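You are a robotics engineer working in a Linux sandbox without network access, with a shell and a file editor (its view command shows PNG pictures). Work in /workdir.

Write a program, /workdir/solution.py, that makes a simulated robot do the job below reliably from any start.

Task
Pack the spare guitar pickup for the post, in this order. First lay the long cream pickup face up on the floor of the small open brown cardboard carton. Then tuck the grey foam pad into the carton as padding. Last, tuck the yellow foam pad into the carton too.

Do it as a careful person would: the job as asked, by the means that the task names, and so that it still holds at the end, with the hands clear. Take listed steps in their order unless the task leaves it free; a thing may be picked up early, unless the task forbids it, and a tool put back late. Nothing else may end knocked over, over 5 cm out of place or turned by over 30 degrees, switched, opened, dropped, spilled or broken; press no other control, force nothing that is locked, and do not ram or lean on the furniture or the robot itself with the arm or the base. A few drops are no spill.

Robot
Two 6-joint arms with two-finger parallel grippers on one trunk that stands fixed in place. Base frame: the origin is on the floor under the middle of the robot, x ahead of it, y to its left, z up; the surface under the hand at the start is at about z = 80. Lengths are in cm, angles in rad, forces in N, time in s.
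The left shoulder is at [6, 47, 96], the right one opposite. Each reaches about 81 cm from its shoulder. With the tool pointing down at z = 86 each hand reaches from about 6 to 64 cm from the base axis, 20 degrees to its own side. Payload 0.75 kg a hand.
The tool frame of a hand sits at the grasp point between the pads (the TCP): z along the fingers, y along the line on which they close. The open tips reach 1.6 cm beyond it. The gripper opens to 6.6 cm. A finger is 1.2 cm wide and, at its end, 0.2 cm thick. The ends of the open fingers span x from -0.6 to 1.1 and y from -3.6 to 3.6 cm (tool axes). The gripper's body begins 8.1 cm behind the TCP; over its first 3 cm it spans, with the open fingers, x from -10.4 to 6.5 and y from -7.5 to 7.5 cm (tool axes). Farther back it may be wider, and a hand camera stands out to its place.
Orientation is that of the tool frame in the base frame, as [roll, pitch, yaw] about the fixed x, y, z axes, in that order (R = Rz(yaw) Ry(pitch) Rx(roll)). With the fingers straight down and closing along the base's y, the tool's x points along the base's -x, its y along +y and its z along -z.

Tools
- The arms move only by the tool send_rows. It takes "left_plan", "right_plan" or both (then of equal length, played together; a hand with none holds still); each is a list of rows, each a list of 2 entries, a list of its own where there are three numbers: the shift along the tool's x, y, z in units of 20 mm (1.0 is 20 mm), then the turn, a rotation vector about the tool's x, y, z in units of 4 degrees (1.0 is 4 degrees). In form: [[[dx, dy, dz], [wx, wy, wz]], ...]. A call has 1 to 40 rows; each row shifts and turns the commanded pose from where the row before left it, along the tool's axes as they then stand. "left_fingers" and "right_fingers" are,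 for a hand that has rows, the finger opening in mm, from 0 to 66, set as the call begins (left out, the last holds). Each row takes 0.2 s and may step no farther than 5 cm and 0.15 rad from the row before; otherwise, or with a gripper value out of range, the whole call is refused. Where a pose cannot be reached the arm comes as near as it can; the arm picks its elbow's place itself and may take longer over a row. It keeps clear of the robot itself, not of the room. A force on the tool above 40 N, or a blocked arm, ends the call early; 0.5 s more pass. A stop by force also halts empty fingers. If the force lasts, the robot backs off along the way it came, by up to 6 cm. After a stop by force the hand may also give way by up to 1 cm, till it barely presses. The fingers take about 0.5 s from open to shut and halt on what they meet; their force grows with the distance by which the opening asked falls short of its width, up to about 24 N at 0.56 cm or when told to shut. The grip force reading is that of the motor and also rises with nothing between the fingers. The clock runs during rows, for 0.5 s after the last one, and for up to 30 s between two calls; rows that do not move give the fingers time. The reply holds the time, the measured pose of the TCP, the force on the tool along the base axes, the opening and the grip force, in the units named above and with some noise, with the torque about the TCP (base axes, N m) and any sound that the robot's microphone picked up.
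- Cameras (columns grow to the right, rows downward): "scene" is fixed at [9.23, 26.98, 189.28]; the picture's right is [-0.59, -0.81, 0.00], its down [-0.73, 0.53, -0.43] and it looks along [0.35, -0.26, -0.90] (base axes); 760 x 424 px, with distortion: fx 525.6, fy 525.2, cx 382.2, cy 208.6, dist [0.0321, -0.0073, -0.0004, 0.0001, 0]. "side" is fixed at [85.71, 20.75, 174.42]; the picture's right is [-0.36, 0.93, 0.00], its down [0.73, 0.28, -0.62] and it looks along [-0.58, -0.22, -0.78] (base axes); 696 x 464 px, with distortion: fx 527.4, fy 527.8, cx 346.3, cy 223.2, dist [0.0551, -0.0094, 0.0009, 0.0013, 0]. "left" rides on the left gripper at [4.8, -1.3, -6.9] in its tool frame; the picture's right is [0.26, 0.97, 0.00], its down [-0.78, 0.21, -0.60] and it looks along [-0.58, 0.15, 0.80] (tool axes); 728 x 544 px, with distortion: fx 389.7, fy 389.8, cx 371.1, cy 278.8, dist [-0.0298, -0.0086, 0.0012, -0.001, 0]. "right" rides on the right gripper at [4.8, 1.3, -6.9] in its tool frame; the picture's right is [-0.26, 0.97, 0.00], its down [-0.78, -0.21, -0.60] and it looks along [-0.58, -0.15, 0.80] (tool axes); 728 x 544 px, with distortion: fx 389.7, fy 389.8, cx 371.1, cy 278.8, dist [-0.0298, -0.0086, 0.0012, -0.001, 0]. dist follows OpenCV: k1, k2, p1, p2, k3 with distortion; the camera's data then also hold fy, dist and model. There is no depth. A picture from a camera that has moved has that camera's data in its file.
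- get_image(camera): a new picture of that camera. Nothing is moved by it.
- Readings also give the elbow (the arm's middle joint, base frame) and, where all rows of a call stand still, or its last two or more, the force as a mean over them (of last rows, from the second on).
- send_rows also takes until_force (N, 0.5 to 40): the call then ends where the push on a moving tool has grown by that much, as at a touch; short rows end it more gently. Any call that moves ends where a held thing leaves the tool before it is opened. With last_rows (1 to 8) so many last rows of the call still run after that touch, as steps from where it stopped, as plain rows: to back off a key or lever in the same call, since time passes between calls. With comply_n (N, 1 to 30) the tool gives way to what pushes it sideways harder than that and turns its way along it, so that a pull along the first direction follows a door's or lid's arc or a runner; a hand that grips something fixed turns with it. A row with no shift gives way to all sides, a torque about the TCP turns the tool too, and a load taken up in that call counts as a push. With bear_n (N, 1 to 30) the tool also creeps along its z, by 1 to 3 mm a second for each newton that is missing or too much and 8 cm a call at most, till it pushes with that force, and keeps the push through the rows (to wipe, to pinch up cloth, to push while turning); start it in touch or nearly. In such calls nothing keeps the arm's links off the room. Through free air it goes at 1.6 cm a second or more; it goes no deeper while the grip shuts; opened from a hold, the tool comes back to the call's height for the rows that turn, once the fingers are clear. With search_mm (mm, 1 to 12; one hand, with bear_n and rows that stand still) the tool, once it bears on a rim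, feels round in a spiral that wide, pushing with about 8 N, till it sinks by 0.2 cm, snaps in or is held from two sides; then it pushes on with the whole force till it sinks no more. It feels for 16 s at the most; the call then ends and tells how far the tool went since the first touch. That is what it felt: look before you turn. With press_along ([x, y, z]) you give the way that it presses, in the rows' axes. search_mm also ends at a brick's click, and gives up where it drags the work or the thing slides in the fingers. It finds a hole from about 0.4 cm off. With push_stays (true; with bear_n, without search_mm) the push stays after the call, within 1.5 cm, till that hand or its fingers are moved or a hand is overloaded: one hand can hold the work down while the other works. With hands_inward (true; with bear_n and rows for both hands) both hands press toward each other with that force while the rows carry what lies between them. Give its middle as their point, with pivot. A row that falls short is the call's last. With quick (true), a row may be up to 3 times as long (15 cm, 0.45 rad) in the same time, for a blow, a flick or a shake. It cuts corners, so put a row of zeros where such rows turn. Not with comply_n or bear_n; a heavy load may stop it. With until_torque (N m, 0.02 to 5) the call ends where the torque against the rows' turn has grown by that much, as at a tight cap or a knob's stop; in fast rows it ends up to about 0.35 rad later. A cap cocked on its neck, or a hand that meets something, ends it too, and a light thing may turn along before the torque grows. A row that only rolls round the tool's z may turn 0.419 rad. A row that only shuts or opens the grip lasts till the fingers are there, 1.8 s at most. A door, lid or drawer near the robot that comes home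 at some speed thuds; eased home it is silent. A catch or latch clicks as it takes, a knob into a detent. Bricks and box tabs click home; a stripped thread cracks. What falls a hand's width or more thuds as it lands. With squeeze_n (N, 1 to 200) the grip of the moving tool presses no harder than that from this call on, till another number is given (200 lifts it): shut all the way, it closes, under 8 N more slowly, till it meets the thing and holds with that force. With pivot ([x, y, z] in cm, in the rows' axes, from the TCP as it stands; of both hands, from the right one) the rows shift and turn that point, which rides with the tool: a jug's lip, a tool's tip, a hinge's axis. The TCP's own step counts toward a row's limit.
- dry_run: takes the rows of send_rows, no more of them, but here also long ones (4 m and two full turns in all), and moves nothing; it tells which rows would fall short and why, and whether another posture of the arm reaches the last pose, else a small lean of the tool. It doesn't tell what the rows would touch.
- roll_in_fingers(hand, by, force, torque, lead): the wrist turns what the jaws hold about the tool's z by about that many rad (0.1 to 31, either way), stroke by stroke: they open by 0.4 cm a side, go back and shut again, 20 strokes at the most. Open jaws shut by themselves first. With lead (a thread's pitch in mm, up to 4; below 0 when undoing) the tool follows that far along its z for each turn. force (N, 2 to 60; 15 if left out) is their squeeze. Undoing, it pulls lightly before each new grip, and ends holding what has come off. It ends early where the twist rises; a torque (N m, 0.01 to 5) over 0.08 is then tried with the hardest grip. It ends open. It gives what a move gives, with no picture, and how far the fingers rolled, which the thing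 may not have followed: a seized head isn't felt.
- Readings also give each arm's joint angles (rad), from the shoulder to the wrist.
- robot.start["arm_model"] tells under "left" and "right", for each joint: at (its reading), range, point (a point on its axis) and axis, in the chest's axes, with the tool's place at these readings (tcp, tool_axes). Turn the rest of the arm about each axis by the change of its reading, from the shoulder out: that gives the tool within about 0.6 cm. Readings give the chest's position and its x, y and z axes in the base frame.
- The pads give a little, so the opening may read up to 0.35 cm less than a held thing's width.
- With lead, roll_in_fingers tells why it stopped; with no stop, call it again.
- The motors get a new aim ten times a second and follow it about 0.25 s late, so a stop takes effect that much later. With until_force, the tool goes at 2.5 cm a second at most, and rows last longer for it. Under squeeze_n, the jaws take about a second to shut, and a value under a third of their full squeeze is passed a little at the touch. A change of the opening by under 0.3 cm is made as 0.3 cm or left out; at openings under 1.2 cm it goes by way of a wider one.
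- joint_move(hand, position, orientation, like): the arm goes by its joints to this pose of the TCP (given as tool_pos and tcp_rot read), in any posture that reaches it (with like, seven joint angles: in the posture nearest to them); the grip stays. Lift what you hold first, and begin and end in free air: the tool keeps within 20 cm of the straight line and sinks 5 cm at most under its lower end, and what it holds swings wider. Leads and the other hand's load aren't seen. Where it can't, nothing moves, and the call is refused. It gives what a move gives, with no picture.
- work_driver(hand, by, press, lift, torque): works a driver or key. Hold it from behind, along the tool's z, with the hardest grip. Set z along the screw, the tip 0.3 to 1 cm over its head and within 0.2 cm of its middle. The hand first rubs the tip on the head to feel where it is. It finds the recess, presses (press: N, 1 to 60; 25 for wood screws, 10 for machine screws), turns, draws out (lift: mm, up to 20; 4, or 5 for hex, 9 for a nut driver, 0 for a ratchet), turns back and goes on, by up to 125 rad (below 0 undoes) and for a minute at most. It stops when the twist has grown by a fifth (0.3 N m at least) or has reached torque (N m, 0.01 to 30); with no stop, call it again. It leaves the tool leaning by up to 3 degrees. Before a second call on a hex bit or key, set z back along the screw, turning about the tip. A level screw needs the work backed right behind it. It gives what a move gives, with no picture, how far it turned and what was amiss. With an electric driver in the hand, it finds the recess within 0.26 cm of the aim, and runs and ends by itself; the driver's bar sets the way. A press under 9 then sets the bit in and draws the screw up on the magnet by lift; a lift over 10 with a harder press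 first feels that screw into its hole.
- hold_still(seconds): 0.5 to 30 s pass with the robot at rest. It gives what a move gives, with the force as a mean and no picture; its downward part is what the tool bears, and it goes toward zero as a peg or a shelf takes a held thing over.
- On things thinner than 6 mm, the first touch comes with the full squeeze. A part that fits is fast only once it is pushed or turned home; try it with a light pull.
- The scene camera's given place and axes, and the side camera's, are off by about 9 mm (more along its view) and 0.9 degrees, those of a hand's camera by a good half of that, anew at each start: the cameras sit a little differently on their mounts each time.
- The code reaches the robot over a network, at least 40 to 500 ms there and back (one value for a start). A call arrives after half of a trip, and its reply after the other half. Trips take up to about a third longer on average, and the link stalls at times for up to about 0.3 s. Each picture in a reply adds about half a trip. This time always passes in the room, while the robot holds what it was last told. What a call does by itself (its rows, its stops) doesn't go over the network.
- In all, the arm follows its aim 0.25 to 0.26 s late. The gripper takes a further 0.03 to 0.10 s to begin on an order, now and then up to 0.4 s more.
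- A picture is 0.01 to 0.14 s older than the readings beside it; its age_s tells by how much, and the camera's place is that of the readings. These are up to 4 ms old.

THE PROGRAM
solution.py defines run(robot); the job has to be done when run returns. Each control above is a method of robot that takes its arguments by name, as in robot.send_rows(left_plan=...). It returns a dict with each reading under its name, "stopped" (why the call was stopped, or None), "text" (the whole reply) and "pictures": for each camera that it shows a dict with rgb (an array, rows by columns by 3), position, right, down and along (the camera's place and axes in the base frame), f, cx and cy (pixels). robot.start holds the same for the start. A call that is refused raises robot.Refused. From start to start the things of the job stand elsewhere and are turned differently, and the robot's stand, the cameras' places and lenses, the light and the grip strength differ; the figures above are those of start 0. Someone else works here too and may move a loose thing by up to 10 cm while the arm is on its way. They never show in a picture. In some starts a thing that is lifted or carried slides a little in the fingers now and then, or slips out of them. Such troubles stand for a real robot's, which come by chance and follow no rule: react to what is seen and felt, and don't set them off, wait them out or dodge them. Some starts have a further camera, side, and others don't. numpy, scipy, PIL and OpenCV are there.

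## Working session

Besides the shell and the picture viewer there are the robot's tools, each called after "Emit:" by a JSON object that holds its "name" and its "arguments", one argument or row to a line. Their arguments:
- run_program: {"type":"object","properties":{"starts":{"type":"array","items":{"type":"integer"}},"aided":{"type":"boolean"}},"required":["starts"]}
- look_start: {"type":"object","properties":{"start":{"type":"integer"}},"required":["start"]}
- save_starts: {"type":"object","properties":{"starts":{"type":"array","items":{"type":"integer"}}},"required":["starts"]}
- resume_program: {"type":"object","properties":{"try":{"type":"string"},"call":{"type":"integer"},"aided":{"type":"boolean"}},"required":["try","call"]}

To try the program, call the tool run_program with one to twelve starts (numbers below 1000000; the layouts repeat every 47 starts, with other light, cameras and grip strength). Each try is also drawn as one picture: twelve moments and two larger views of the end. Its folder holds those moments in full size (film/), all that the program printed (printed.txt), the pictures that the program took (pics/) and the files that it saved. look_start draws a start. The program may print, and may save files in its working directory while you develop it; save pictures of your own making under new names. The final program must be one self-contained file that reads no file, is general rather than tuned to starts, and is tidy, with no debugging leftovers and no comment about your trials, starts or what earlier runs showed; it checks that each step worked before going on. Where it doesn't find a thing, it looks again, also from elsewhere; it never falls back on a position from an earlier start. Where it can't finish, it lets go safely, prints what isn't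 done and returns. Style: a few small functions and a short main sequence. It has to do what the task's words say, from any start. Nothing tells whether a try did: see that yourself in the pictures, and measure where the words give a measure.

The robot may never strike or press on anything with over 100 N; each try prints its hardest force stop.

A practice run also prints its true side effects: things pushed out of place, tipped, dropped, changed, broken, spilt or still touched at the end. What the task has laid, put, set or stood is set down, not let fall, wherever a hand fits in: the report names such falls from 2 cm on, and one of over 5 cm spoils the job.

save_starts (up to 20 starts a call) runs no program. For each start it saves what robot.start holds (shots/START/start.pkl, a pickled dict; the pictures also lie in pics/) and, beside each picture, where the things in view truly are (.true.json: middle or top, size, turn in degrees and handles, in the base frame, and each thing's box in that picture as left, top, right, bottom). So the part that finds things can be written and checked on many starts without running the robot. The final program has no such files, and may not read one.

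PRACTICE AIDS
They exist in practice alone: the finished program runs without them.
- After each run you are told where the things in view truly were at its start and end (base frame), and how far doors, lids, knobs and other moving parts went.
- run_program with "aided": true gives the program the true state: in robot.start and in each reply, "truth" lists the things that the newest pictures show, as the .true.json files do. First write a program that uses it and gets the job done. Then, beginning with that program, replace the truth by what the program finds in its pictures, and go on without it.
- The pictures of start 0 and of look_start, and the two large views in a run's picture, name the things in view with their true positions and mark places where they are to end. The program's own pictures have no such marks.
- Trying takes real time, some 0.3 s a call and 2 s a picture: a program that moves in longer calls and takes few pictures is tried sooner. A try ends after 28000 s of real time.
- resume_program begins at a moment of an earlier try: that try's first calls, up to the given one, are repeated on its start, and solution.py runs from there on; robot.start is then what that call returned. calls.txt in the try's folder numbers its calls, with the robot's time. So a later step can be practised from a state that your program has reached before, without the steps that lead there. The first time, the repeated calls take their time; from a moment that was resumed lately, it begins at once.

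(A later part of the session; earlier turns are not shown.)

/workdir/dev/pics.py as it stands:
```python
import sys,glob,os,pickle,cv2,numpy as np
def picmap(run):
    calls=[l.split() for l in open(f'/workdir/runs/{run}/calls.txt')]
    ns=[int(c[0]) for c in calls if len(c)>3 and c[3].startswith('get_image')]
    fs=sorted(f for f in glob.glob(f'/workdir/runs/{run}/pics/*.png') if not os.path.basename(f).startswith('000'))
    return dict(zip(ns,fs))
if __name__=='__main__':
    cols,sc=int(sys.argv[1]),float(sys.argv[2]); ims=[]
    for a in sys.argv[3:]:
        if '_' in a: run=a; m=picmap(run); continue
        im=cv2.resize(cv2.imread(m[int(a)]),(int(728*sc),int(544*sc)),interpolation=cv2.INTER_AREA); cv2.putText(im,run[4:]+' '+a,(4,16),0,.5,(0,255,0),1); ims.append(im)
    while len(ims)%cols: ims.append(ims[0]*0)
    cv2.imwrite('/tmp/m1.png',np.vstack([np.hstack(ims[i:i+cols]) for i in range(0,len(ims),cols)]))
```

```bash
cd /workdir/runs; for k in 13 11 4; do echo -- $k; grep -E 'lying [gy].*array.*array|pic o.*yell|== press' 008_start$k/log.txt | sed -E 's/droop.*TRUTH|TRUTH//; s/carton.*\| grey/grey/; s/carton.*\| yell/yell/; s/grey \[.*\| yell/yell/; s/array//g' | cut -c1-150; done; echo -- 16;  awk -F'[# ]' '($2>=14 && $2<=32) || ($2>=82 && $2<=96)' 008_start16/log.txt | grep -v 'to \[' | cut -c1-200; cd ../dev; python3 pics.py 3 0.68 008_start11 $(grep -E 'lying' ../runs/008_start11/log.txt | sed -n '4p;$p' | cut -d' ' -f1 | tr -d '#') 008_start4 99 $(grep -E 'lying' ../runs/008_start4/log.txt | tail -1 | cut -d' ' -f1 | tr -d '#') 008_start16 85 $(grep -E 'lying' ../runs/008_start16/log.txt | tail -1 | cut -d' ' -f1 | tr -d '#')
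```

```text
-- 13
#94 t142    lying grey pad (([-2.23, -0.92,  0.27]), ([-1., -0., -3.]))  grey [-2.25 -0.85] z81.8 yaw-4 top83.2 
#118 t168    pic o 3.45  yell [ 2.9  -0.94] z81.9 yaw0 top83.4 
#120 t170    pic o 5.04  yell [ 3.   -0.56] z82.1 yaw2 top83.5 
#123 t174    pic o 5.45  yell [ 2.99 -0.61] z82.4 yaw1 top83.9 
#126 t178    lying yellow pad (([ 2.98, -1.  ,  1.39]), ([-12., -12.,  -1.]))  yell [ 3.06 -0.8 ] z82.7 yaw-1 top84.6 
#126 t178 == press yellow pad 
#130 t184    pic o 2.35  yell [ 3.14 -0.82] z81.7 yaw-0 top83.3 
#133 t189    lying yellow pad (([ 2.99, -0.64,  0.54]), ([ 5.,  1., -1.]))  yell [ 3.04 -0.86] z81.9 yaw0 top83.4 
-- 11
#52 t82    lying grey pad (([-1.46, -0.27,  2.18]), ([-60., -20., -16.]))  carton [ 48.1 -10.8] 117 z81.8 | pick [-0.88  2.24] z81.1 yaw-1 top81.9 0
#52 t82 == press grey pad 
#59 t92    lying grey pad (([-1.47, -0.29,  2.29]), ([-60., -18., -14.]))  carton [ 48.1 -10.8] 117 z81.8 | pick [-0.88  2.24] z81.1 yaw-1 top81.9 0
#59 t92 == press grey pad 
#66 t103    lying grey pad (([-1.74, -0.37,  3.03]), ([-60., -24., -19.]))  carton [ 48.1 -10.8] 117 z81.8 | pick [-0.88  2.24] z81.1 yaw-1 top81.9 0
#66 t103 == press grey pad 
#73 t113    lying grey pad (([-1.42, -0.26,  2.11]), ([-60., -16., -13.]))  carton [ 48.1 -10.8] 117 z81.8 | pick [-0.88  2.24] z81.1 yaw-1 top81.9 0
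#97 t142    pic o 3.5  yell [ 2.95 -0.83] z82.4 yaw1 top83.9 
#99 t144    pic o 5.12  yell [ 2.99 -0.51] z83.2 yaw1 top85.1 
#103 t149    pic o 5.52  yell [ 2.92 -0.37] z82.5 yaw0 top84.7 
#106 t154    lying yellow pad (([1.41, 0.67, 3.03]), ([19., 11., -5.]))  yell [ 2.92 -0.37] z82.5 yaw0 top84.6 
#106 t154 == press yellow pad 
#110 t160    pic o 2.42  yell [ 2.79 -0.64] z82.3 yaw-1 top84.8 
#113 t164    lying yellow pad (([ 2.3 , -0.  ,  1.64]), ([ 15.,  14., -11.]))  yell [ 2.87 -0.51] z82.5 yaw-6 top84.7 
#113 t164 == press yellow pad 
#117 t170    pic o 2.42  yell [ 2.91 -0.64] z81.9 yaw-6 top83.6 
#120 t175    lying yellow pad (([1.67, 0.56, 2.81]), ([ 22.,   9., -10.]))  yell [ 2.89 -0.52] z82.5 yaw-8 top84.7 
#120 t175 == press yellow pad 
#124 t181    pic o 2.42  yell [ 2.85 -0.61] z82.1 yaw-7 top84.4 
#127 t186    lying yellow pad (([2.31, 0.22, 1.84]), ([ 20.,  10., -14.]))  yell [ 2.81 -0.47] z82.6 yaw-13 top84.7 
-- 4
#75 t98    lying grey pad (([-2.23, -0.76,  0.19]), ([ 0., -1.,  2.]))  grey [-2.18 -0.75] z81.8 yaw3 top83.2 
#126 t167    pic o 3.5  yell [ 3.19 -0.77] z82.2 yaw-2 top83.7 
#128 t169    pic o 4.9  yell [ 3.12 -0.53] z82.7 yaw-4 top84.5 
#132 t174    pic o 5.59  yell [ 2.95 -0.57] z82.5 yaw-1 top84.6 
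#135 t178    lying yellow pad (([1.63, 0.4 , 2.56]), ([-13.,   2.,  -1.]))  yell [ 2.95 -0.57] z82.5 yaw-1 top84.6 
#135 t178 == press yellow pad 
#139 t184    pic o 2.38  yell [ 2.99 -0.66] z82.0 yaw0 top84.0 
#142 t188    lying yellow pad (([1.33, 0.59, 3.04]), ([-20.,   2.,   3.]))  yell [ 2.99 -0.66] z82.5 yaw4 top84.6 
#142 t188 == press yellow pad 
#146 t193    pic o 2.38  yell [ 3.12 -0.7 ] z82.0 yaw5 top84.0 
#149 t197    lying yellow pad (([ 2.71, -0.16,  1.7 ]), ([ -5., -10.,   1.]))  yell [ 2.99 -0.66] z82.5 yaw5 top84.6 
#149 t197 == press yellow pad 
#153 t203    pic o 2.41  yell [ 3.03 -0.75] z81.9 yaw6 top83.9 
#156 t207    lying yellow pad (([ 2.34, -0.11,  1.98]), ([-11.,  -3.,   3.]))  yell [ 3.12 -0.7 ] z82.6 yaw3 top84.5 
-- 16
#15 t33    fit rec pickup [ 39.74 -17.73  80.09] yaw -14 tilt 1.2 e1.00 s1.00 seen0.84 col0.98
#15 t33 == pick_up right pickup 
#17 t35    fit rec pickup [ 39.87 -17.78  80.02] yaw -14 tilt 2.0 e1.00 s1.00 seen1.00 col0.98
#19 t37    fit rec pickup [ 39.91 -17.81  80.09] yaw -14 tilt 2.3 e1.00 s0.99 seen1.00 col0.95
#21 t39    fit rec pickup [ 40.17 -17.97  80.  ] yaw -14 tilt 1.1 e1.00 s1.00 seen0.97 col0.65
#23 t40    hold pickup [-0.3   0.14  0.22] [ 3.  3. -2.] e1.00 s0.93 col0.60 in_hand [0.45 0.   2.22] true [ 0.01 -0.12  1.59] 0
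#25 t42    hold pickup [-0.32  0.14  0.1 ] [ 3.  4. -2.] e0.95 s0.86 col0.61 in_hand [0.45 0.   2.22] true [ 0.1  -0.18  1.8 ] 2
#25 t42 == put_in pickup 
#26 t45 TEXT clock: 44.9
#26 t45 >> Trying again: the right arm stopped: stopped in row 6 (right hand): the held thing left the tool; the commanded pose is now the measured one
#26 t45 == recover
#27 t46 == survey pickup
#29 t50    fit rec carton [54.69 -1.27 79.98] yaw 103 tilt 0.2 e1.00 s0.96 seen0.66 col0.41
#29 t50    fit rec pickup None
#29 t50    lying pickup None droop [1.17 0.39 0.  ] TRUTH carton [54.8 -1.7] 103 z81.8
#29 t50 == fetch pickup
#31 t54    fit rec pickup [ 40.55 -16.38  80.33] yaw 13 tilt 1.2 e1.00 s1.00 seen0.70 col0.98
#83 t117    hold grey pad [ 0.36 -0.05 -0.35] [ 1. -3.  0.] e0.91 s0.60 col0.91 in_hand [0.91 0.   3.17] true [0.63 0.03 1.9 ] 
#83 t117    fit rec carton [54.02 -3.18 79.09] yaw -168 tilt 0.2 e0.92 s0.60 seen0.23 col0.90
#85 t122    hold grey pad [ 0.03  0.02 -0.17] [ 2. -2.  1.] e0.59 s0.50 col0.44 in_hand [0.91 0.   3.17] true [ 0.42 -0.08  1.94] 
#85 t122    fit rec carton None
#85 t122 >> Trying again: the carton is not where it was
#85 t122 == recover
#86 t124 == set_down right  
#92 t136 == survey grey pad
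#92 t136 == search 
```

View /tmp/m1.png

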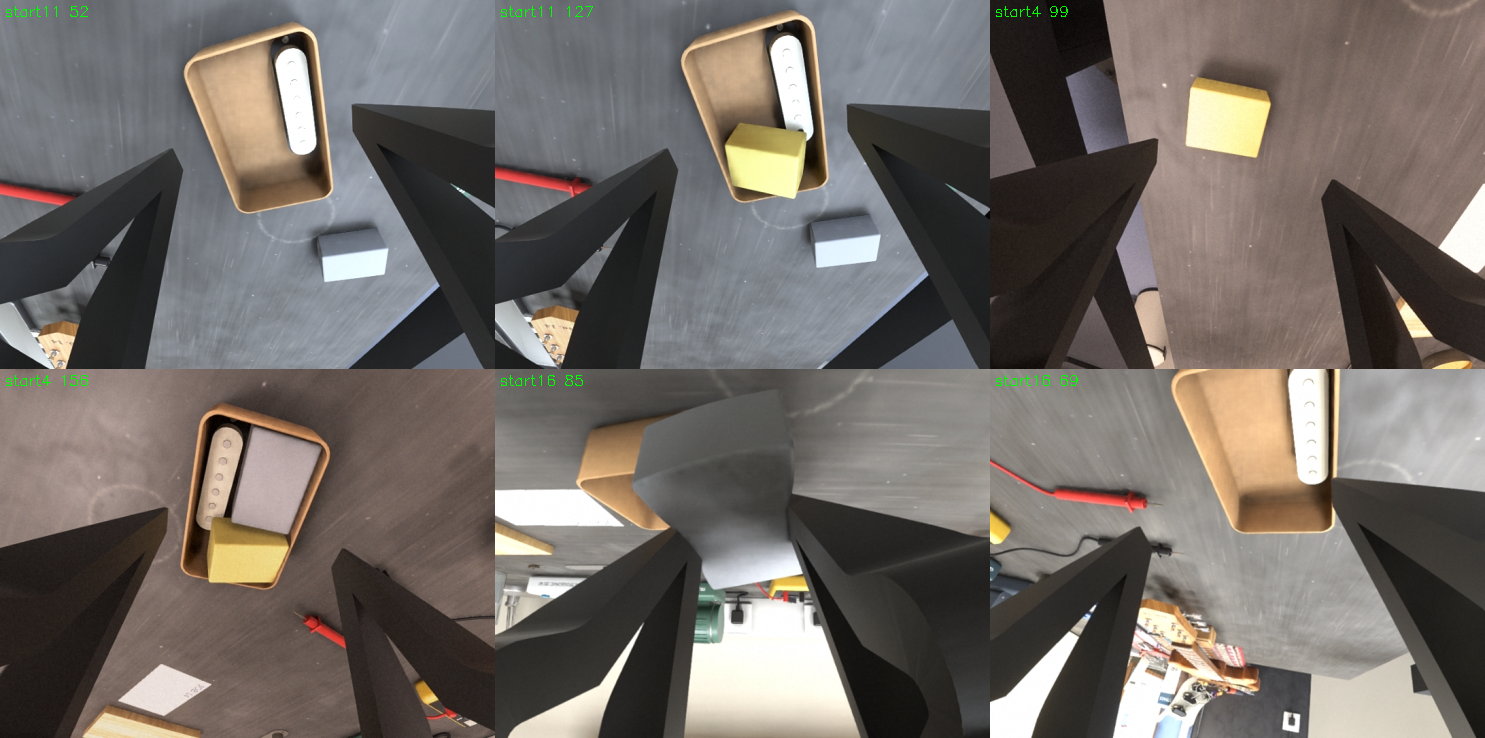

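```bash
cd /workdir/dev; wc -l *.py; cat mk.sh; cat vis.py
```

```text
  156 arm.py
   27 col.py
   85 dbg.py
   32 e1.py
   22 e2.py
   62 e3.py
    4 ed.py
   71 find.py
   62 fing.py
    8 geo.py
  340 job.py
   38 kin.py
   25 lay.py
   32 lib0.py
   11 mont.py
   13 pics.py
   26 t1.py
   15 t2.py
   30 t3.py
   17 t4.py
   11 t5.py
   11 t6.py
   17 t7.py
  230 vis.py
   51 xlib.py
 1396 total
cd /workdir/dev; cat vis.py find.py kin.py arm.py job.py $1 > ../solution.py; python3 -c "import sys; sys.path.insert(0,'..'); import solution"; wc -l ../solution.py
from collections import namedtuple
from functools import cached_property

import cv2
import numpy as np
from scipy.ndimage import map_coordinates
from scipy.optimize import least_squares
from scipy.spatial.transform import Rotation

BENCH = 80.0
UP = np.array([0.0, 0.0, 1.0])

# colour: ranges of log brightness, red/green and blue/green against the bench.
# mix, gamma: RGB weights and curve under which the edges stand out; solid: the sides do so too, not only the top.
Shape = namedtuple("Shape", "name length width height radius foot colour mix gamma solid")
CARTON = Shape("carton", 11.2, 7.2, 3.6, 1.0, 0.0, ((-0.7, 0.9), (0.13, 0.4), (-0.45, -0.17)), (1.5, 0, -1.5), 1.0, True)
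PICKUP = Shape("pickup", 7.05, 1.84, 1.45, 0.91, 0.2, ((0.45, 2), (-0.06, 0.06), (-0.14, 0.04)), (0, 0, 1), 1.0, False)
GREY = Shape("grey pad", 5.97, 3.97, 2.8, 0.2, 0.1, ((0.38, 1), (-0.07, 0.0), (0.01, 0.1)), (0, 0, 1), 1.0, False)
YELLOW = Shape("yellow pad", 4.04, 5.04, 2.8, 0.2, 0.1, ((0.3, 2), (-0.08, 0.08), (-0.6, -0.12)), (-1, 2.5, -1), 0.1, True)

# ends, sides: the shares of these edges that were met where they are in view; seen: the share in view.
Fit = namedtuple("Fit", "pose ends sides seen")


class Trouble(Exception):
    """A step did not come off as planned."""


# ---------------------------------------------------------------- geometry

def pose(at=(0, 0, 0), axes=None):
    T = np.eye(4)
    T[:3, 3] = at
    if axes is not None:
        T[:3, :3] = axes
    return T


def turn(vector):
    return Rotation.from_rotvec(vector).as_matrix()


def turn_of(R):
    return Rotation.from_matrix(R[:3, :3]).as_rotvec()


def flat(at, yaw):
    return pose(at, turn(UP * yaw))


def yaw_of(T):
    return np.arctan2(T[1, 0], T[0, 0])


def tilt_of(T):
    return np.arccos(np.clip(T[2, 2], -1, 1))


def carry(T, points):
    return np.asarray(points, float) @ T[:3, :3].T + T[:3, 3]


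def inv(T):
    return np.linalg.inv(T)


def length(v):
    return float(np.linalg.norm(v))


def apart(A, B):
    return length(A[:2, 3] - B[:2, 3])


def wrapped(angle, period=2 * np.pi):
    return (angle + period / 2) % period - period / 2


def aligned(T, like):
    """A symmetric thing's pose, laid level and with its ends named as in another pose."""
    return flat(T[:3, 3], yaw_of(like) + wrapped(yaw_of(T) - yaw_of(like), np.pi))


def nudged(T, x):
    """T shifted and turned, both in its own axes."""
    return T @ pose(x[:3], turn(x[3:]))


def outline(shape, count=120):
    """Evenly spaced points on the foot of a shape and their outward normals."""
    a = np.linspace(0, 2 * np.pi, 64, endpoint=False) + np.pi / 64
    normal = np.c_[np.cos(a), np.sin(a)]
    ring = np.sign(normal) * (np.array([shape.length, shape.width]) / 2 - shape.radius) + shape.radius * normal
    ring = np.vstack([ring, ring[:1]])
    run = np.r_[0, np.cumsum(np.linalg.norm(np.diff(ring, axis=0), axis=1))]
    s = (np.arange(count) + 0.5) * run[-1] / count
    side = np.diff(ring, axis=0)[np.searchsorted(run, s) - 1]
    side /= np.linalg.norm(side, axis=1)[:, None]
    zero = np.zeros(count)
    return np.c_[np.interp(s, run, ring[:, 0]), np.interp(s, run, ring[:, 1]), zero], np.c_[side[:, 1], -side[:, 0], zero]


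# ---------------------------------------------------------------- pictures

class View:
    """A picture, its camera's pose and the pixels that hide what lies behind them."""

    def __init__(self, picture, place=None):
        self.lens = picture
        self.place = place
        if place is None:
            axes = np.array([picture["right"], picture["down"], picture["along"]]).T
            self.place = pose(picture["position"], Rotation.from_matrix(axes).as_matrix())
        self.rgb = cv2.GaussianBlur(picture["rgb"].astype(np.float32), (0, 0), 0.8)
        self.hidden = np.zeros(self.rgb.shape[:2], np.uint8)

    def project(self, points, place=None):
        place = self.place if place is None else place
        q = (points - place[:3, 3]) @ place[:3, :3]
        depth = np.maximum(q[..., 2], 0.3)
        x, y = q[..., 0] / depth, q[..., 1] / depth
        k1, k2, p1, p2, k3 = self.lens.get("dist", [0] * 5)
        r = np.minimum(x * x + y * y, 2.0)
        gain = 1 + r * (k1 + r * (k2 + r * k3))
        u = x * gain + 2 * p1 * x * y + p2 * (r + 2 * x * x)
        v = y * gain + 2 * p2 * x * y + p1 * (r + 2 * y * y)
        f = self.lens["f"]
        return np.stack([f * u + self.lens["cx"], self.lens.get("fy", f) * v + self.lens["cy"]], -1)

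    def shows(self, pixels):
        return sample(self.hidden, pixels, order=0, mode="constant", cval=1) == 0

    def hide(self, points, margin):
        hull = cv2.convexHull(self.project(points).clip(-9000, 9000).astype(np.int32))
        cv2.fillConvexPoly(self.hidden, hull, 1)
        cv2.polylines(self.hidden, [hull], True, 1, 2 * margin)

    @cached_property
    def bench(self):
        pixels = self.rgb[::6, ::6][self.hidden[::6, ::6] == 0] + 1
        plain = pixels[(pixels.max(1) < 1.3 * pixels.min(1)) & (abs(pixels[:, 1] - 120) < 60)]
        return np.median(plain, 0) if len(plain) > 50 else np.full(3, 115.0)

    def contrast(self, shape):
        return ((self.rgb / self.bench + 0.05) ** shape.gamma / shape.gamma @ shape.mix).astype(np.float32)


def sample(image, pixels, order=1, mode="nearest", cval=0):
    return map_coordinates(image, [pixels[..., 1], pixels[..., 0]], order=order, mode=mode, cval=cval)


def find_edges(view, image, pixels, ahead, outside, reach):
    """Along each normal, the nearby place where the image falls most steeply outward."""
    normal = (ahead - pixels)[:, ::-1] * [1, -1]
    normal *= np.sign(((outside - pixels) * normal).sum(1))[:, None]
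    normal /= np.linalg.norm(normal, axis=1)[:, None] + 1e-12
    steps = np.arange(-reach - 1.5, reach + 1.6, 0.5)
    line = pixels[:, None] + normal[:, None] * steps[:, None]
    values, seen = sample(image, line), view.shows(line)
    fall = (values[:, :-6] - values[:, 6:]) * (seen[:, :-6] & seen[:, 6:])
    best = (fall * (1 - 0.5 * (steps[3:-3] / reach) ** 2)).argmax(1)
    seen = view.shows(pixels + 2 * normal) & view.shows(pixels - 2 * normal)
    return pixels + normal * steps[3:-3][best][:, None], normal, seen, fall[np.arange(len(best)), best]


def fit_shape(view, shape, guess, reaches, lean=0.08, shift=3.0):
    """Moves a shape from a guess onto its edges in the picture."""
    image, x = view.contrast(shape), np.zeros(6)
    spread = np.array([shift, shift, shift, lean, lean, 0.5])
    ring, normal = outline(shape)
    for reach in reaches:
        T = nudged(guess, x)
        facing = ((carry(inv(T), view.place[:3, 3]) - ring) * normal).sum(1) > 0
        levels = [ring + UP * shape.height, ring + UP * np.where(facing, shape.foot, shape.height)[:, None]]
        points, other = levels[::-1] if shape.solid else levels
        pixels = [view.project(carry(T, points + 0.01 * d)) for d in (0, np.cross(UP, normal), normal)]
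        edges, across, seen, fall = find_edges(view, image, *pixels, reach)

        def off(T, points):
            return ((view.project(carry(T, points)) - edges) * across).sum(1)

        def misses(x):
            return np.r_[0.6 * off(nudged(guess, x), points)[seen & (fall > 0.1)], x / spread]

        if reach < 10:
            points = np.where((abs(off(T, other)) < abs(off(T, points)))[:, None], other, points)
        x = least_squares(misses, x, loss="cauchy", f_scale=max(1.0, reach / 6), max_nfev=15).x
    met = seen & (fall > 0.1) & (abs(off(nudged(guess, x), points)) < 2.2)
    ends = abs(normal[:, 0]) > 0.7
    return Fit(nudged(guess, x), *[met[part].sum() / max(seen[part].sum(), 5) for part in (ends, ~ends)], seen.mean())


# ---------------------------------------------------------------- fingers

# Corners of the +y finger of a shut gripper, in tool axes: outer ridge, tip and far inner edge.
FINGER_EDGES = np.array([[[1.467, 1.463, -1.4], [0.835, 0.229, 1.6]],
                         [[0.835, 0.05, 1.6], [-0.154, 0.05, 1.6]],
                         [[-0.154, 0.044, 1.6], [-1.747, 0.472, -3.0]]])
FINGER_BODY = np.array([[0.835, 0.0, 1.6], [0.835, 0.23, 1.6], [-0.154, 0.0, 1.6], [-0.154, 0.23, 1.6],
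                        [2.2, 0.6, -4.8], [2.2, 2.9, -4.8], [-2.4, 0.6, -4.8], [-2.4, 2.9, -4.8]])


def finger(points, opening, sign):
    return (points + [0, opening / 2, 0]) * [1, sign, 1]


def fit_mount(view, opening):
    """The hand camera's true place in the tool frame, from the outline of the open fingers."""
    t = np.linspace(0.1, 0.9, 12)[:, None, None]
    a, b = FINGER_EDGES[:, 0], FINGER_EDGES[:, 1]
    along, inner = (a + (b - a) * t).reshape(-1, 3), np.array([0.2, 0.5, -0.5])
    points = np.vstack([finger(along, opening, s) for s in (1, -1)])
    ahead = np.vstack([finger((a + (b - a) * (t + 0.001)).reshape(-1, 3), opening, s) for s in (1, -1)])
    outside = np.vstack([finger(along + 0.01 * (along - inner), opening, s) for s in (1, -1)])
    image = -np.log(view.rgb.max(2).clip(25, 110))
    normal = find_edges(view, image, *[view.project(p) for p in (points, ahead, outside)], 4)[1]
    shifts = np.stack(np.meshgrid(*[np.arange(-2, 2.01, 0.125)] * 3), -1).reshape(-1, 3)
    pixels, soft = view.project(points - shifts[:, None]), cv2.GaussianBlur(image, (0, 0), 3)
    score = (sample(soft, pixels - 7 * normal) - sample(soft, pixels + 7 * normal)).clip(-0.5, 0.5).mean(1)
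    guess, x = pose(shifts[score.argmax()]) @ view.place, np.zeros(6)
    for reach in (16, 10, 6, 4):
        pixels = [view.project(p, nudged(guess, x)) for p in (points, ahead, outside)]
        edges, across, seen, fall = find_edges(view, image, *pixels, reach)

        def misses(x):
            miss = ((view.project(points, nudged(guess, x)) - edges) * across).sum(1)
            return np.r_[miss[seen & (fall > 0.12)], x[3:] / 0.01]

        x = least_squares(misses, x, loss="soft_l1").x
    return nudged(guess, x), (abs(misses(x)[:-3]) < 1).sum() / len(points)
```

```bash
cd /workdir/dev; cat find.py kin.py arm.py
```

```text
# ---------------------------------------------------------------- finding

CELL = 0.25
PLAIN = ((-0.3, 0.35), (-0.06, 0.06), (-0.08, 0.08))
MAP = np.stack(np.meshgrid(np.arange(16, 70, CELL), np.arange(-62, 62, CELL), indexing="ij"), -1)


def likeness(view, colour):
    """How well each pixel suits a colour; where the picture is burnt out, any pale colour may be meant."""
    r, g, b = np.moveaxis(np.log((view.rgb + 1) / view.bench), -1, 0)
    like = 1.0
    for value, (low, high), blur in zip((g, r - g, b - g), colour, (0.2, 0.07, 0.08)):
        like = like * (1 - np.maximum(low - value, value - high) / blur).clip(0, 1)
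    burnt = 0.75 * (view.rgb.min(2) > 235) * (colour[0][0] > 0)
    return (np.maximum(like, burnt) * (view.hidden == 0)).astype(np.float32)


def from_above(view, image, height):
    pixels = view.project(np.dstack([MAP, np.full(MAP.shape[:2], BENCH + height)]))
    return cv2.remap(image, pixels.clip(-9, 9000).astype(np.float32), None, cv2.INTER_LINEAR)


def overlay(plan, shape, yaw, inner, outer):
    """At every place of the map, the mean over a band that follows a shape's outline."""
    steps = np.arange(-34, 35) * CELL
    local = abs(np.stack(np.meshgrid(steps, steps, indexing="ij"), -1) @ turn(UP * yaw)[:2, :2])
    local -= np.array([shape.length, shape.width]) / 2 - shape.radius
    out = np.linalg.norm(local.clip(0), axis=-1) + local.max(-1).clip(None, 0) - shape.radius
    band = ((out > inner) & (out < outer)).astype(np.float32)
    return cv2.filter2D(plan, -1, band / band.sum(), borderType=cv2.BORDER_CONSTANT)


def candidates(view, shape):
    """The likeliest places of a shape in a picture, as (score, pose)."""
    like = likeness(view, shape.colour)
    top = from_above(view, like, shape.height)
    body, rim = (np.minimum(top, from_above(view, like, 0)), -0.7) if shape is CARTON else (top, -9)
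    yaws = np.arange(0, np.pi, np.pi / 24)
    scores = np.array([overlay(top, shape, a, rim, 0) - 1.5 * overlay(body, shape, a, 0.4, 1.5) for a in yaws])
    best, found = scores.max(0) - 0.04 * (abs(MAP[..., 0] - 40) - 15).clip(0), []
    for _ in range(3):
        i, j = np.unravel_index(best.argmax(), best.shape)
        found.append((best[i, j], flat([*MAP[i, j], BENCH], yaws[scores[:, i, j].argmax()])))
        best[np.linalg.norm(MAP - MAP[i, j], axis=-1) < 0.7 * max(shape.length, shape.width)] = -1
    return found


def coloured(view, shape, T):
    """The share of a shape's top that shows its colour."""
    ring = outline(shape, 40)[0]
    rings = [ring * share for share in ((0.96,) if shape is CARTON else (0.5, 0.8))]
    pixels = view.project(carry(T, np.vstack(rings) + UP * shape.height))
    seen = view.shows(pixels)
    return sample(likeness(view, shape.colour), pixels[seen]).sum() / max(seen.sum(), 5)


def recognise(view, shape, guess, need=0.65, tint=0.3, radius=20, above=1.5, **options):
    """A shape's fit near a guess or, failing that, elsewhere in the picture; None if there is none."""
    def guesses():
        yield guess, (12, 7, 4)
        yield guess, (40, 28, 20, 12, 7, 4)
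        for score, T in candidates(view, shape):
            if score > 0.3 and apart(T, guess) < radius:
                yield aligned(T, guess), (40, 28, 20, 12, 7, 4)

    for T, reaches in guesses():
        fit = fit_shape(view, shape, T, reaches, **options)
        if min(fit.ends, fit.sides) > need and -1.5 < fit.pose[2, 3] - T[2, 3] < above and coloured(view, shape, fit.pose) > tint:
            return fit


# ---------------------------------------------------------------- arms

DOWN = np.diag([-1.0, 1.0, -1.0])
JOINTS = [0, 1, 3, 4, 5, 6]


class Chain:
    """Forward and inverse kinematics of one arm."""

    def __init__(self, start, side):
        model = start["arm_model"][side]
        chest = pose(start["chest position"], np.array(start["chest axes"]).T)
        self.at, self.range, points, axes = (np.array(model[k])[JOINTS] for k in ("at", "range", "point", "axis"))
        self.points, self.axes = carry(chest, points), axes @ chest[:3, :3].T
        self.axes /= np.linalg.norm(self.axes, axis=1)[:, None]
        self.tool = chest @ pose(model["tcp"], Rotation.from_matrix(np.array(model["tool_axes"]).T).as_matrix())
        self.shoulder = self.points[1]

    def forward(self, q):
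        T, points, axes = np.eye(4), [], []
        for point, axis, R in zip(self.points, self.axes, turn(self.axes * (q - self.at)[:, None])):
            points.append(carry(T, point))
            axes.append(T[:3, :3] @ axis)
            T = T @ pose(point - R @ point, R)
        T = T @ self.tool
        return T, np.c_[np.cross(axes, T[:3, 3] - points), axes].T

    def inverse(self, goal, q):
        for _ in range(40):
            T, J = self.forward(q)
            miss = np.r_[goal[:3, 3] - T[:3, 3], turn_of(goal[:3, :3] @ T[:3, :3].T)]
            if length(miss * [1, 1, 1, 20, 20, 20]) < 0.002:
                break
            step = np.linalg.solve(J.T @ J + 1e-3 * np.eye(6), J.T @ miss)
            q = q + step / max(1.0, abs(step).max() / 0.3)
        return q


TIP = np.array([0.34, 0.0, 1.6])
WIDE = 6.6
REACH = 58.5
NEVER = 1000.0


def hand(frame, tips, lean):
    """Tool pose with the fingertips at a point of a frame, leaning toward the camera's side and the frame's y."""
    return frame @ pose(tips, turn([-lean[1], 0, 0]) @ turn([0, -lean[0], 0]) @ DOWN) @ pose(-TIP)


def backward(lean):
    """The way back along the fingers, per unit of height."""
    axis = hand(np.eye(4), [0, 0, 0], lean)[:3, 2]
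    return axis / axis[2]


LEANS = np.radians([(pitch, roll) for pitch in range(0, 41, 2) for roll in range(-30, 31, 2)])
WRISTS = np.array([carry(hand(np.eye(4), [0, 0, 0], lean), [0, 0, -20]) for lean in LEANS])


class Arm:
    """One arm, steered by its readings and by what its camera shows."""

    def __init__(self, robot, side):
        self.robot, self.side = robot, side
        self.chain = Chain(robot.start, side)
        self.droop = np.zeros(3)
        self.lag = np.array([[-3, -20, -5, -3, -3, -3], [3, 3, 5, 3, 3, 3]]) / 1000
        self.held = self.in_hand = self.taken = None
        self.parked = self.calibrated = self.levelled = False
        self.read(robot.start)
        self.command = self.reading
        self.mount = inv(self.reading) @ View(robot.start["pictures"][side]).place

    def read(self, reply):
        axes = Rotation.from_euler("xyz", reply[self.side + "_tcp_rot"]).as_matrix()
        self.reading = pose(reply[self.side + "_tool_pos"], axes)
        self.joints = self.chain.inverse(self.reading, np.array(reply[self.side + "_joint angles"])[JOINTS])
        self.opening = reply[self.side + "_opening"]
        self.gripping = self.opening > 1 and reply[self.side + "_gripper_force"] > 0.55

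    def bearing(self, T):
        d = T[:3, 3] - self.chain.shoulder
        return np.arctan2(d[1], d[0])

    def bend(self, T):
        """The turn from the orientation read to the true one, which swings round with the waist."""
        return turn(turn(UP * self.bearing(T)) @ self.droop)

    @property
    def at(self):
        return pose(self.reading[:3, 3], self.bend(self.reading) @ self.reading[:3, :3])

    def lean(self, frame, tips, wanted=(0, 0)):
        """The lean nearest to a wanted one with which the fingertips reach a point, and what it costs."""
        far = np.linalg.norm(carry(frame, WRISTS + tips) - self.chain.shoulder, axis=1) > REACH
        twist = abs(wrapped(yaw_of(frame) - self.bearing(frame)))
        costs = (((LEANS - wanted) / [0.2, 0.12]) ** 2).sum(1) + 0.1 * twist ** 2 + NEVER * (far | (twist > 2.7))
        return costs.min(), LEANS[costs.argmin()]

    def best_grip(self, T, pitch):
        """Cost, frame and lean for taking a thing from the better of its two ends."""
        frames = [T, T @ flat([0, 0, 0], np.pi)]
        options = [(*self.lean(frame, [0, 0, 3], (pitch, 0)), frame) for frame in frames]
        return min(options, key=lambda option: option[0])

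    def split(self, T):
        """An orientation as a lean and a yaw, the yaw within the wrist's range about the arm's bearing."""
        axis = np.cross(-UP, T[:3, 2])
        lean = axis * np.arccos(np.clip(-T[2, 2], -1, 1)) / max(length(axis), 1e-9)
        return np.r_[lean, wrapped(yaw_of(turn(-lean) @ T[:3, :3] @ DOWN) - self.bearing(T)) + self.bearing(T)]

    def between(self, A, B, share):
        x = self.split(A) * (1 - share) + self.split(B) * share
        return pose(A[:3, 3] * (1 - share) + B[:3, 3] * share, turn(x[:3]) @ turn(UP * x[3]) @ DOWN)

    def send(self, command, speed, opening=None, rest=1):
        """Runs the commanded pose along a line."""
        sweep = length(self.split(command) - self.split(self.command))
        count = int(max(length(command[:3, 3] - self.command[:3, 3]) / (0.2 * speed), sweep / 0.11)) + 1
        path = [self.between(self.command, command, k / count) for k in range(count + 1)] + [command] * rest
        fingers = {} if opening is None else {self.side + "_fingers": float(np.clip(10 * opening, 0, 66))}
        self.parked = False
        for first in range(0, len(path) - 1, 40):
            part = path[first:first + 41]
            steps = [inv(a) @ b for a, b in zip(part, part[1:])]
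            rows = [[(s[:3, 3] / 2).tolist(), (np.degrees(turn_of(s)) / 4).tolist()] for s in steps]
            reply = self.robot.send_rows(**{self.side + "_plan": rows}, **fingers)
            self.read(reply)
            self.command = self.reading if reply["stopped"] else part[-1]
            if reply["stopped"]:
                raise Trouble(f"the {self.side} arm stopped: {reply['stopped']}")

    def move(self, goal, opening=None, touching=False):
        """Goes to a pose, leading each joint by the lag that friction gave it in that direction before."""
        goal = pose(goal[:3, 3], self.bend(goal).T @ goal[:3, :3])
        near = length(goal[:3, 3] - self.reading[:3, 3]) < 9 and length(self.split(goal) - self.split(self.reading)) < 0.4
        before = self.joints
        for share in () if near else (0.3, 0.6, 0.9):
            before = self.chain.inverse(self.between(self.reading, goal, share), before)
        target = self.chain.inverse(goal, before)
        way, moving = (target > before).astype(int), abs(target - before) > 0.001
        strain = self.chain.inverse(self.command, self.joints) - self.joints
        aim = target + np.where(moving, self.lag[way, range(6)], strain)
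        q0 = self.joints
        self.send(self.chain.forward(aim)[0], 3 if touching else 6 if near else 15, opening)
        MOVES.append((self.side, q0, before, target, aim, self.joints, near, touching, self.held is not None, self.reading[:3, 3], self.chain.forward(self.joints)[1]))
        if near and not touching:
            self.lag[way[moving], np.flatnonzero(moving)] = (aim - self.joints)[moving].clip(-0.06, 0.06)

    def go(self, frame, tips, lean, within=np.inf, **options):
        """Brings the fingertips to a point of a frame, leaning further where the reach asks for it."""
        cost, lean = self.lean(frame, tips, lean)
        if cost >= NEVER:
            raise Trouble(f"the {self.side} arm cannot reach far enough")
        self.move(hand(frame, tips, lean), **options)
        for _ in range(2):
            if length(carry(self.at, TIP) - carry(frame, tips)) > within:
                self.move(hand(frame, tips + 1.5 * backward(lean), lean))
                self.move(hand(frame, tips, lean), **options)

    def rise(self, height, **options):
        """Lifts the fingertips straight up to a height over the bench."""
        self.move(pose(UP * max(BENCH + height - carry(self.at, TIP)[2], 0)) @ self.at, **options)

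    def fingers(self, opening):
        self.send(self.command, 1.0, opening, rest=2)

    def park(self):
        if not self.parked:
            sign = np.sign(self.chain.shoulder[1])
            if carry(self.at, TIP)[2] < BENCH + 7:
                self.rise(8)
            self.go(flat(self.chain.shoulder * [1, 1, 0] + [18, 3 * sign, BENCH], -0.45 * sign), [0, 0, 20], (0, 0), opening=WIDE)
            self.parked = True

    def look(self):
        picture = self.robot.get_image(camera=self.side)["pictures"][self.side]
        if not self.calibrated and self.opening > WIDE - 0.2:
            mount, found = fit_mount(View(picture, self.mount), self.opening)
            if found > 0.7:
                self.mount, self.calibrated = mount, True
        view = View(picture, self.at @ self.mount)
        for sign in (1, -1):
            view.hide(carry(self.at, finger(FINGER_BODY, self.opening, sign)), 4)
        return view

    def level(self, view, T):
        """Corrects the hand's lean, and the view, by a thing that lies flat; returns that thing's pose as then seen."""
        in_hand = inv(self.at) @ T
        self.droop = self.droop + 0.8 * turn(-UP * self.bearing(self.reading)) @ np.cross(T[:3, 2], UP)
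        view.place, self.levelled = self.at @ self.mount, True
        return self.at @ in_hand
```

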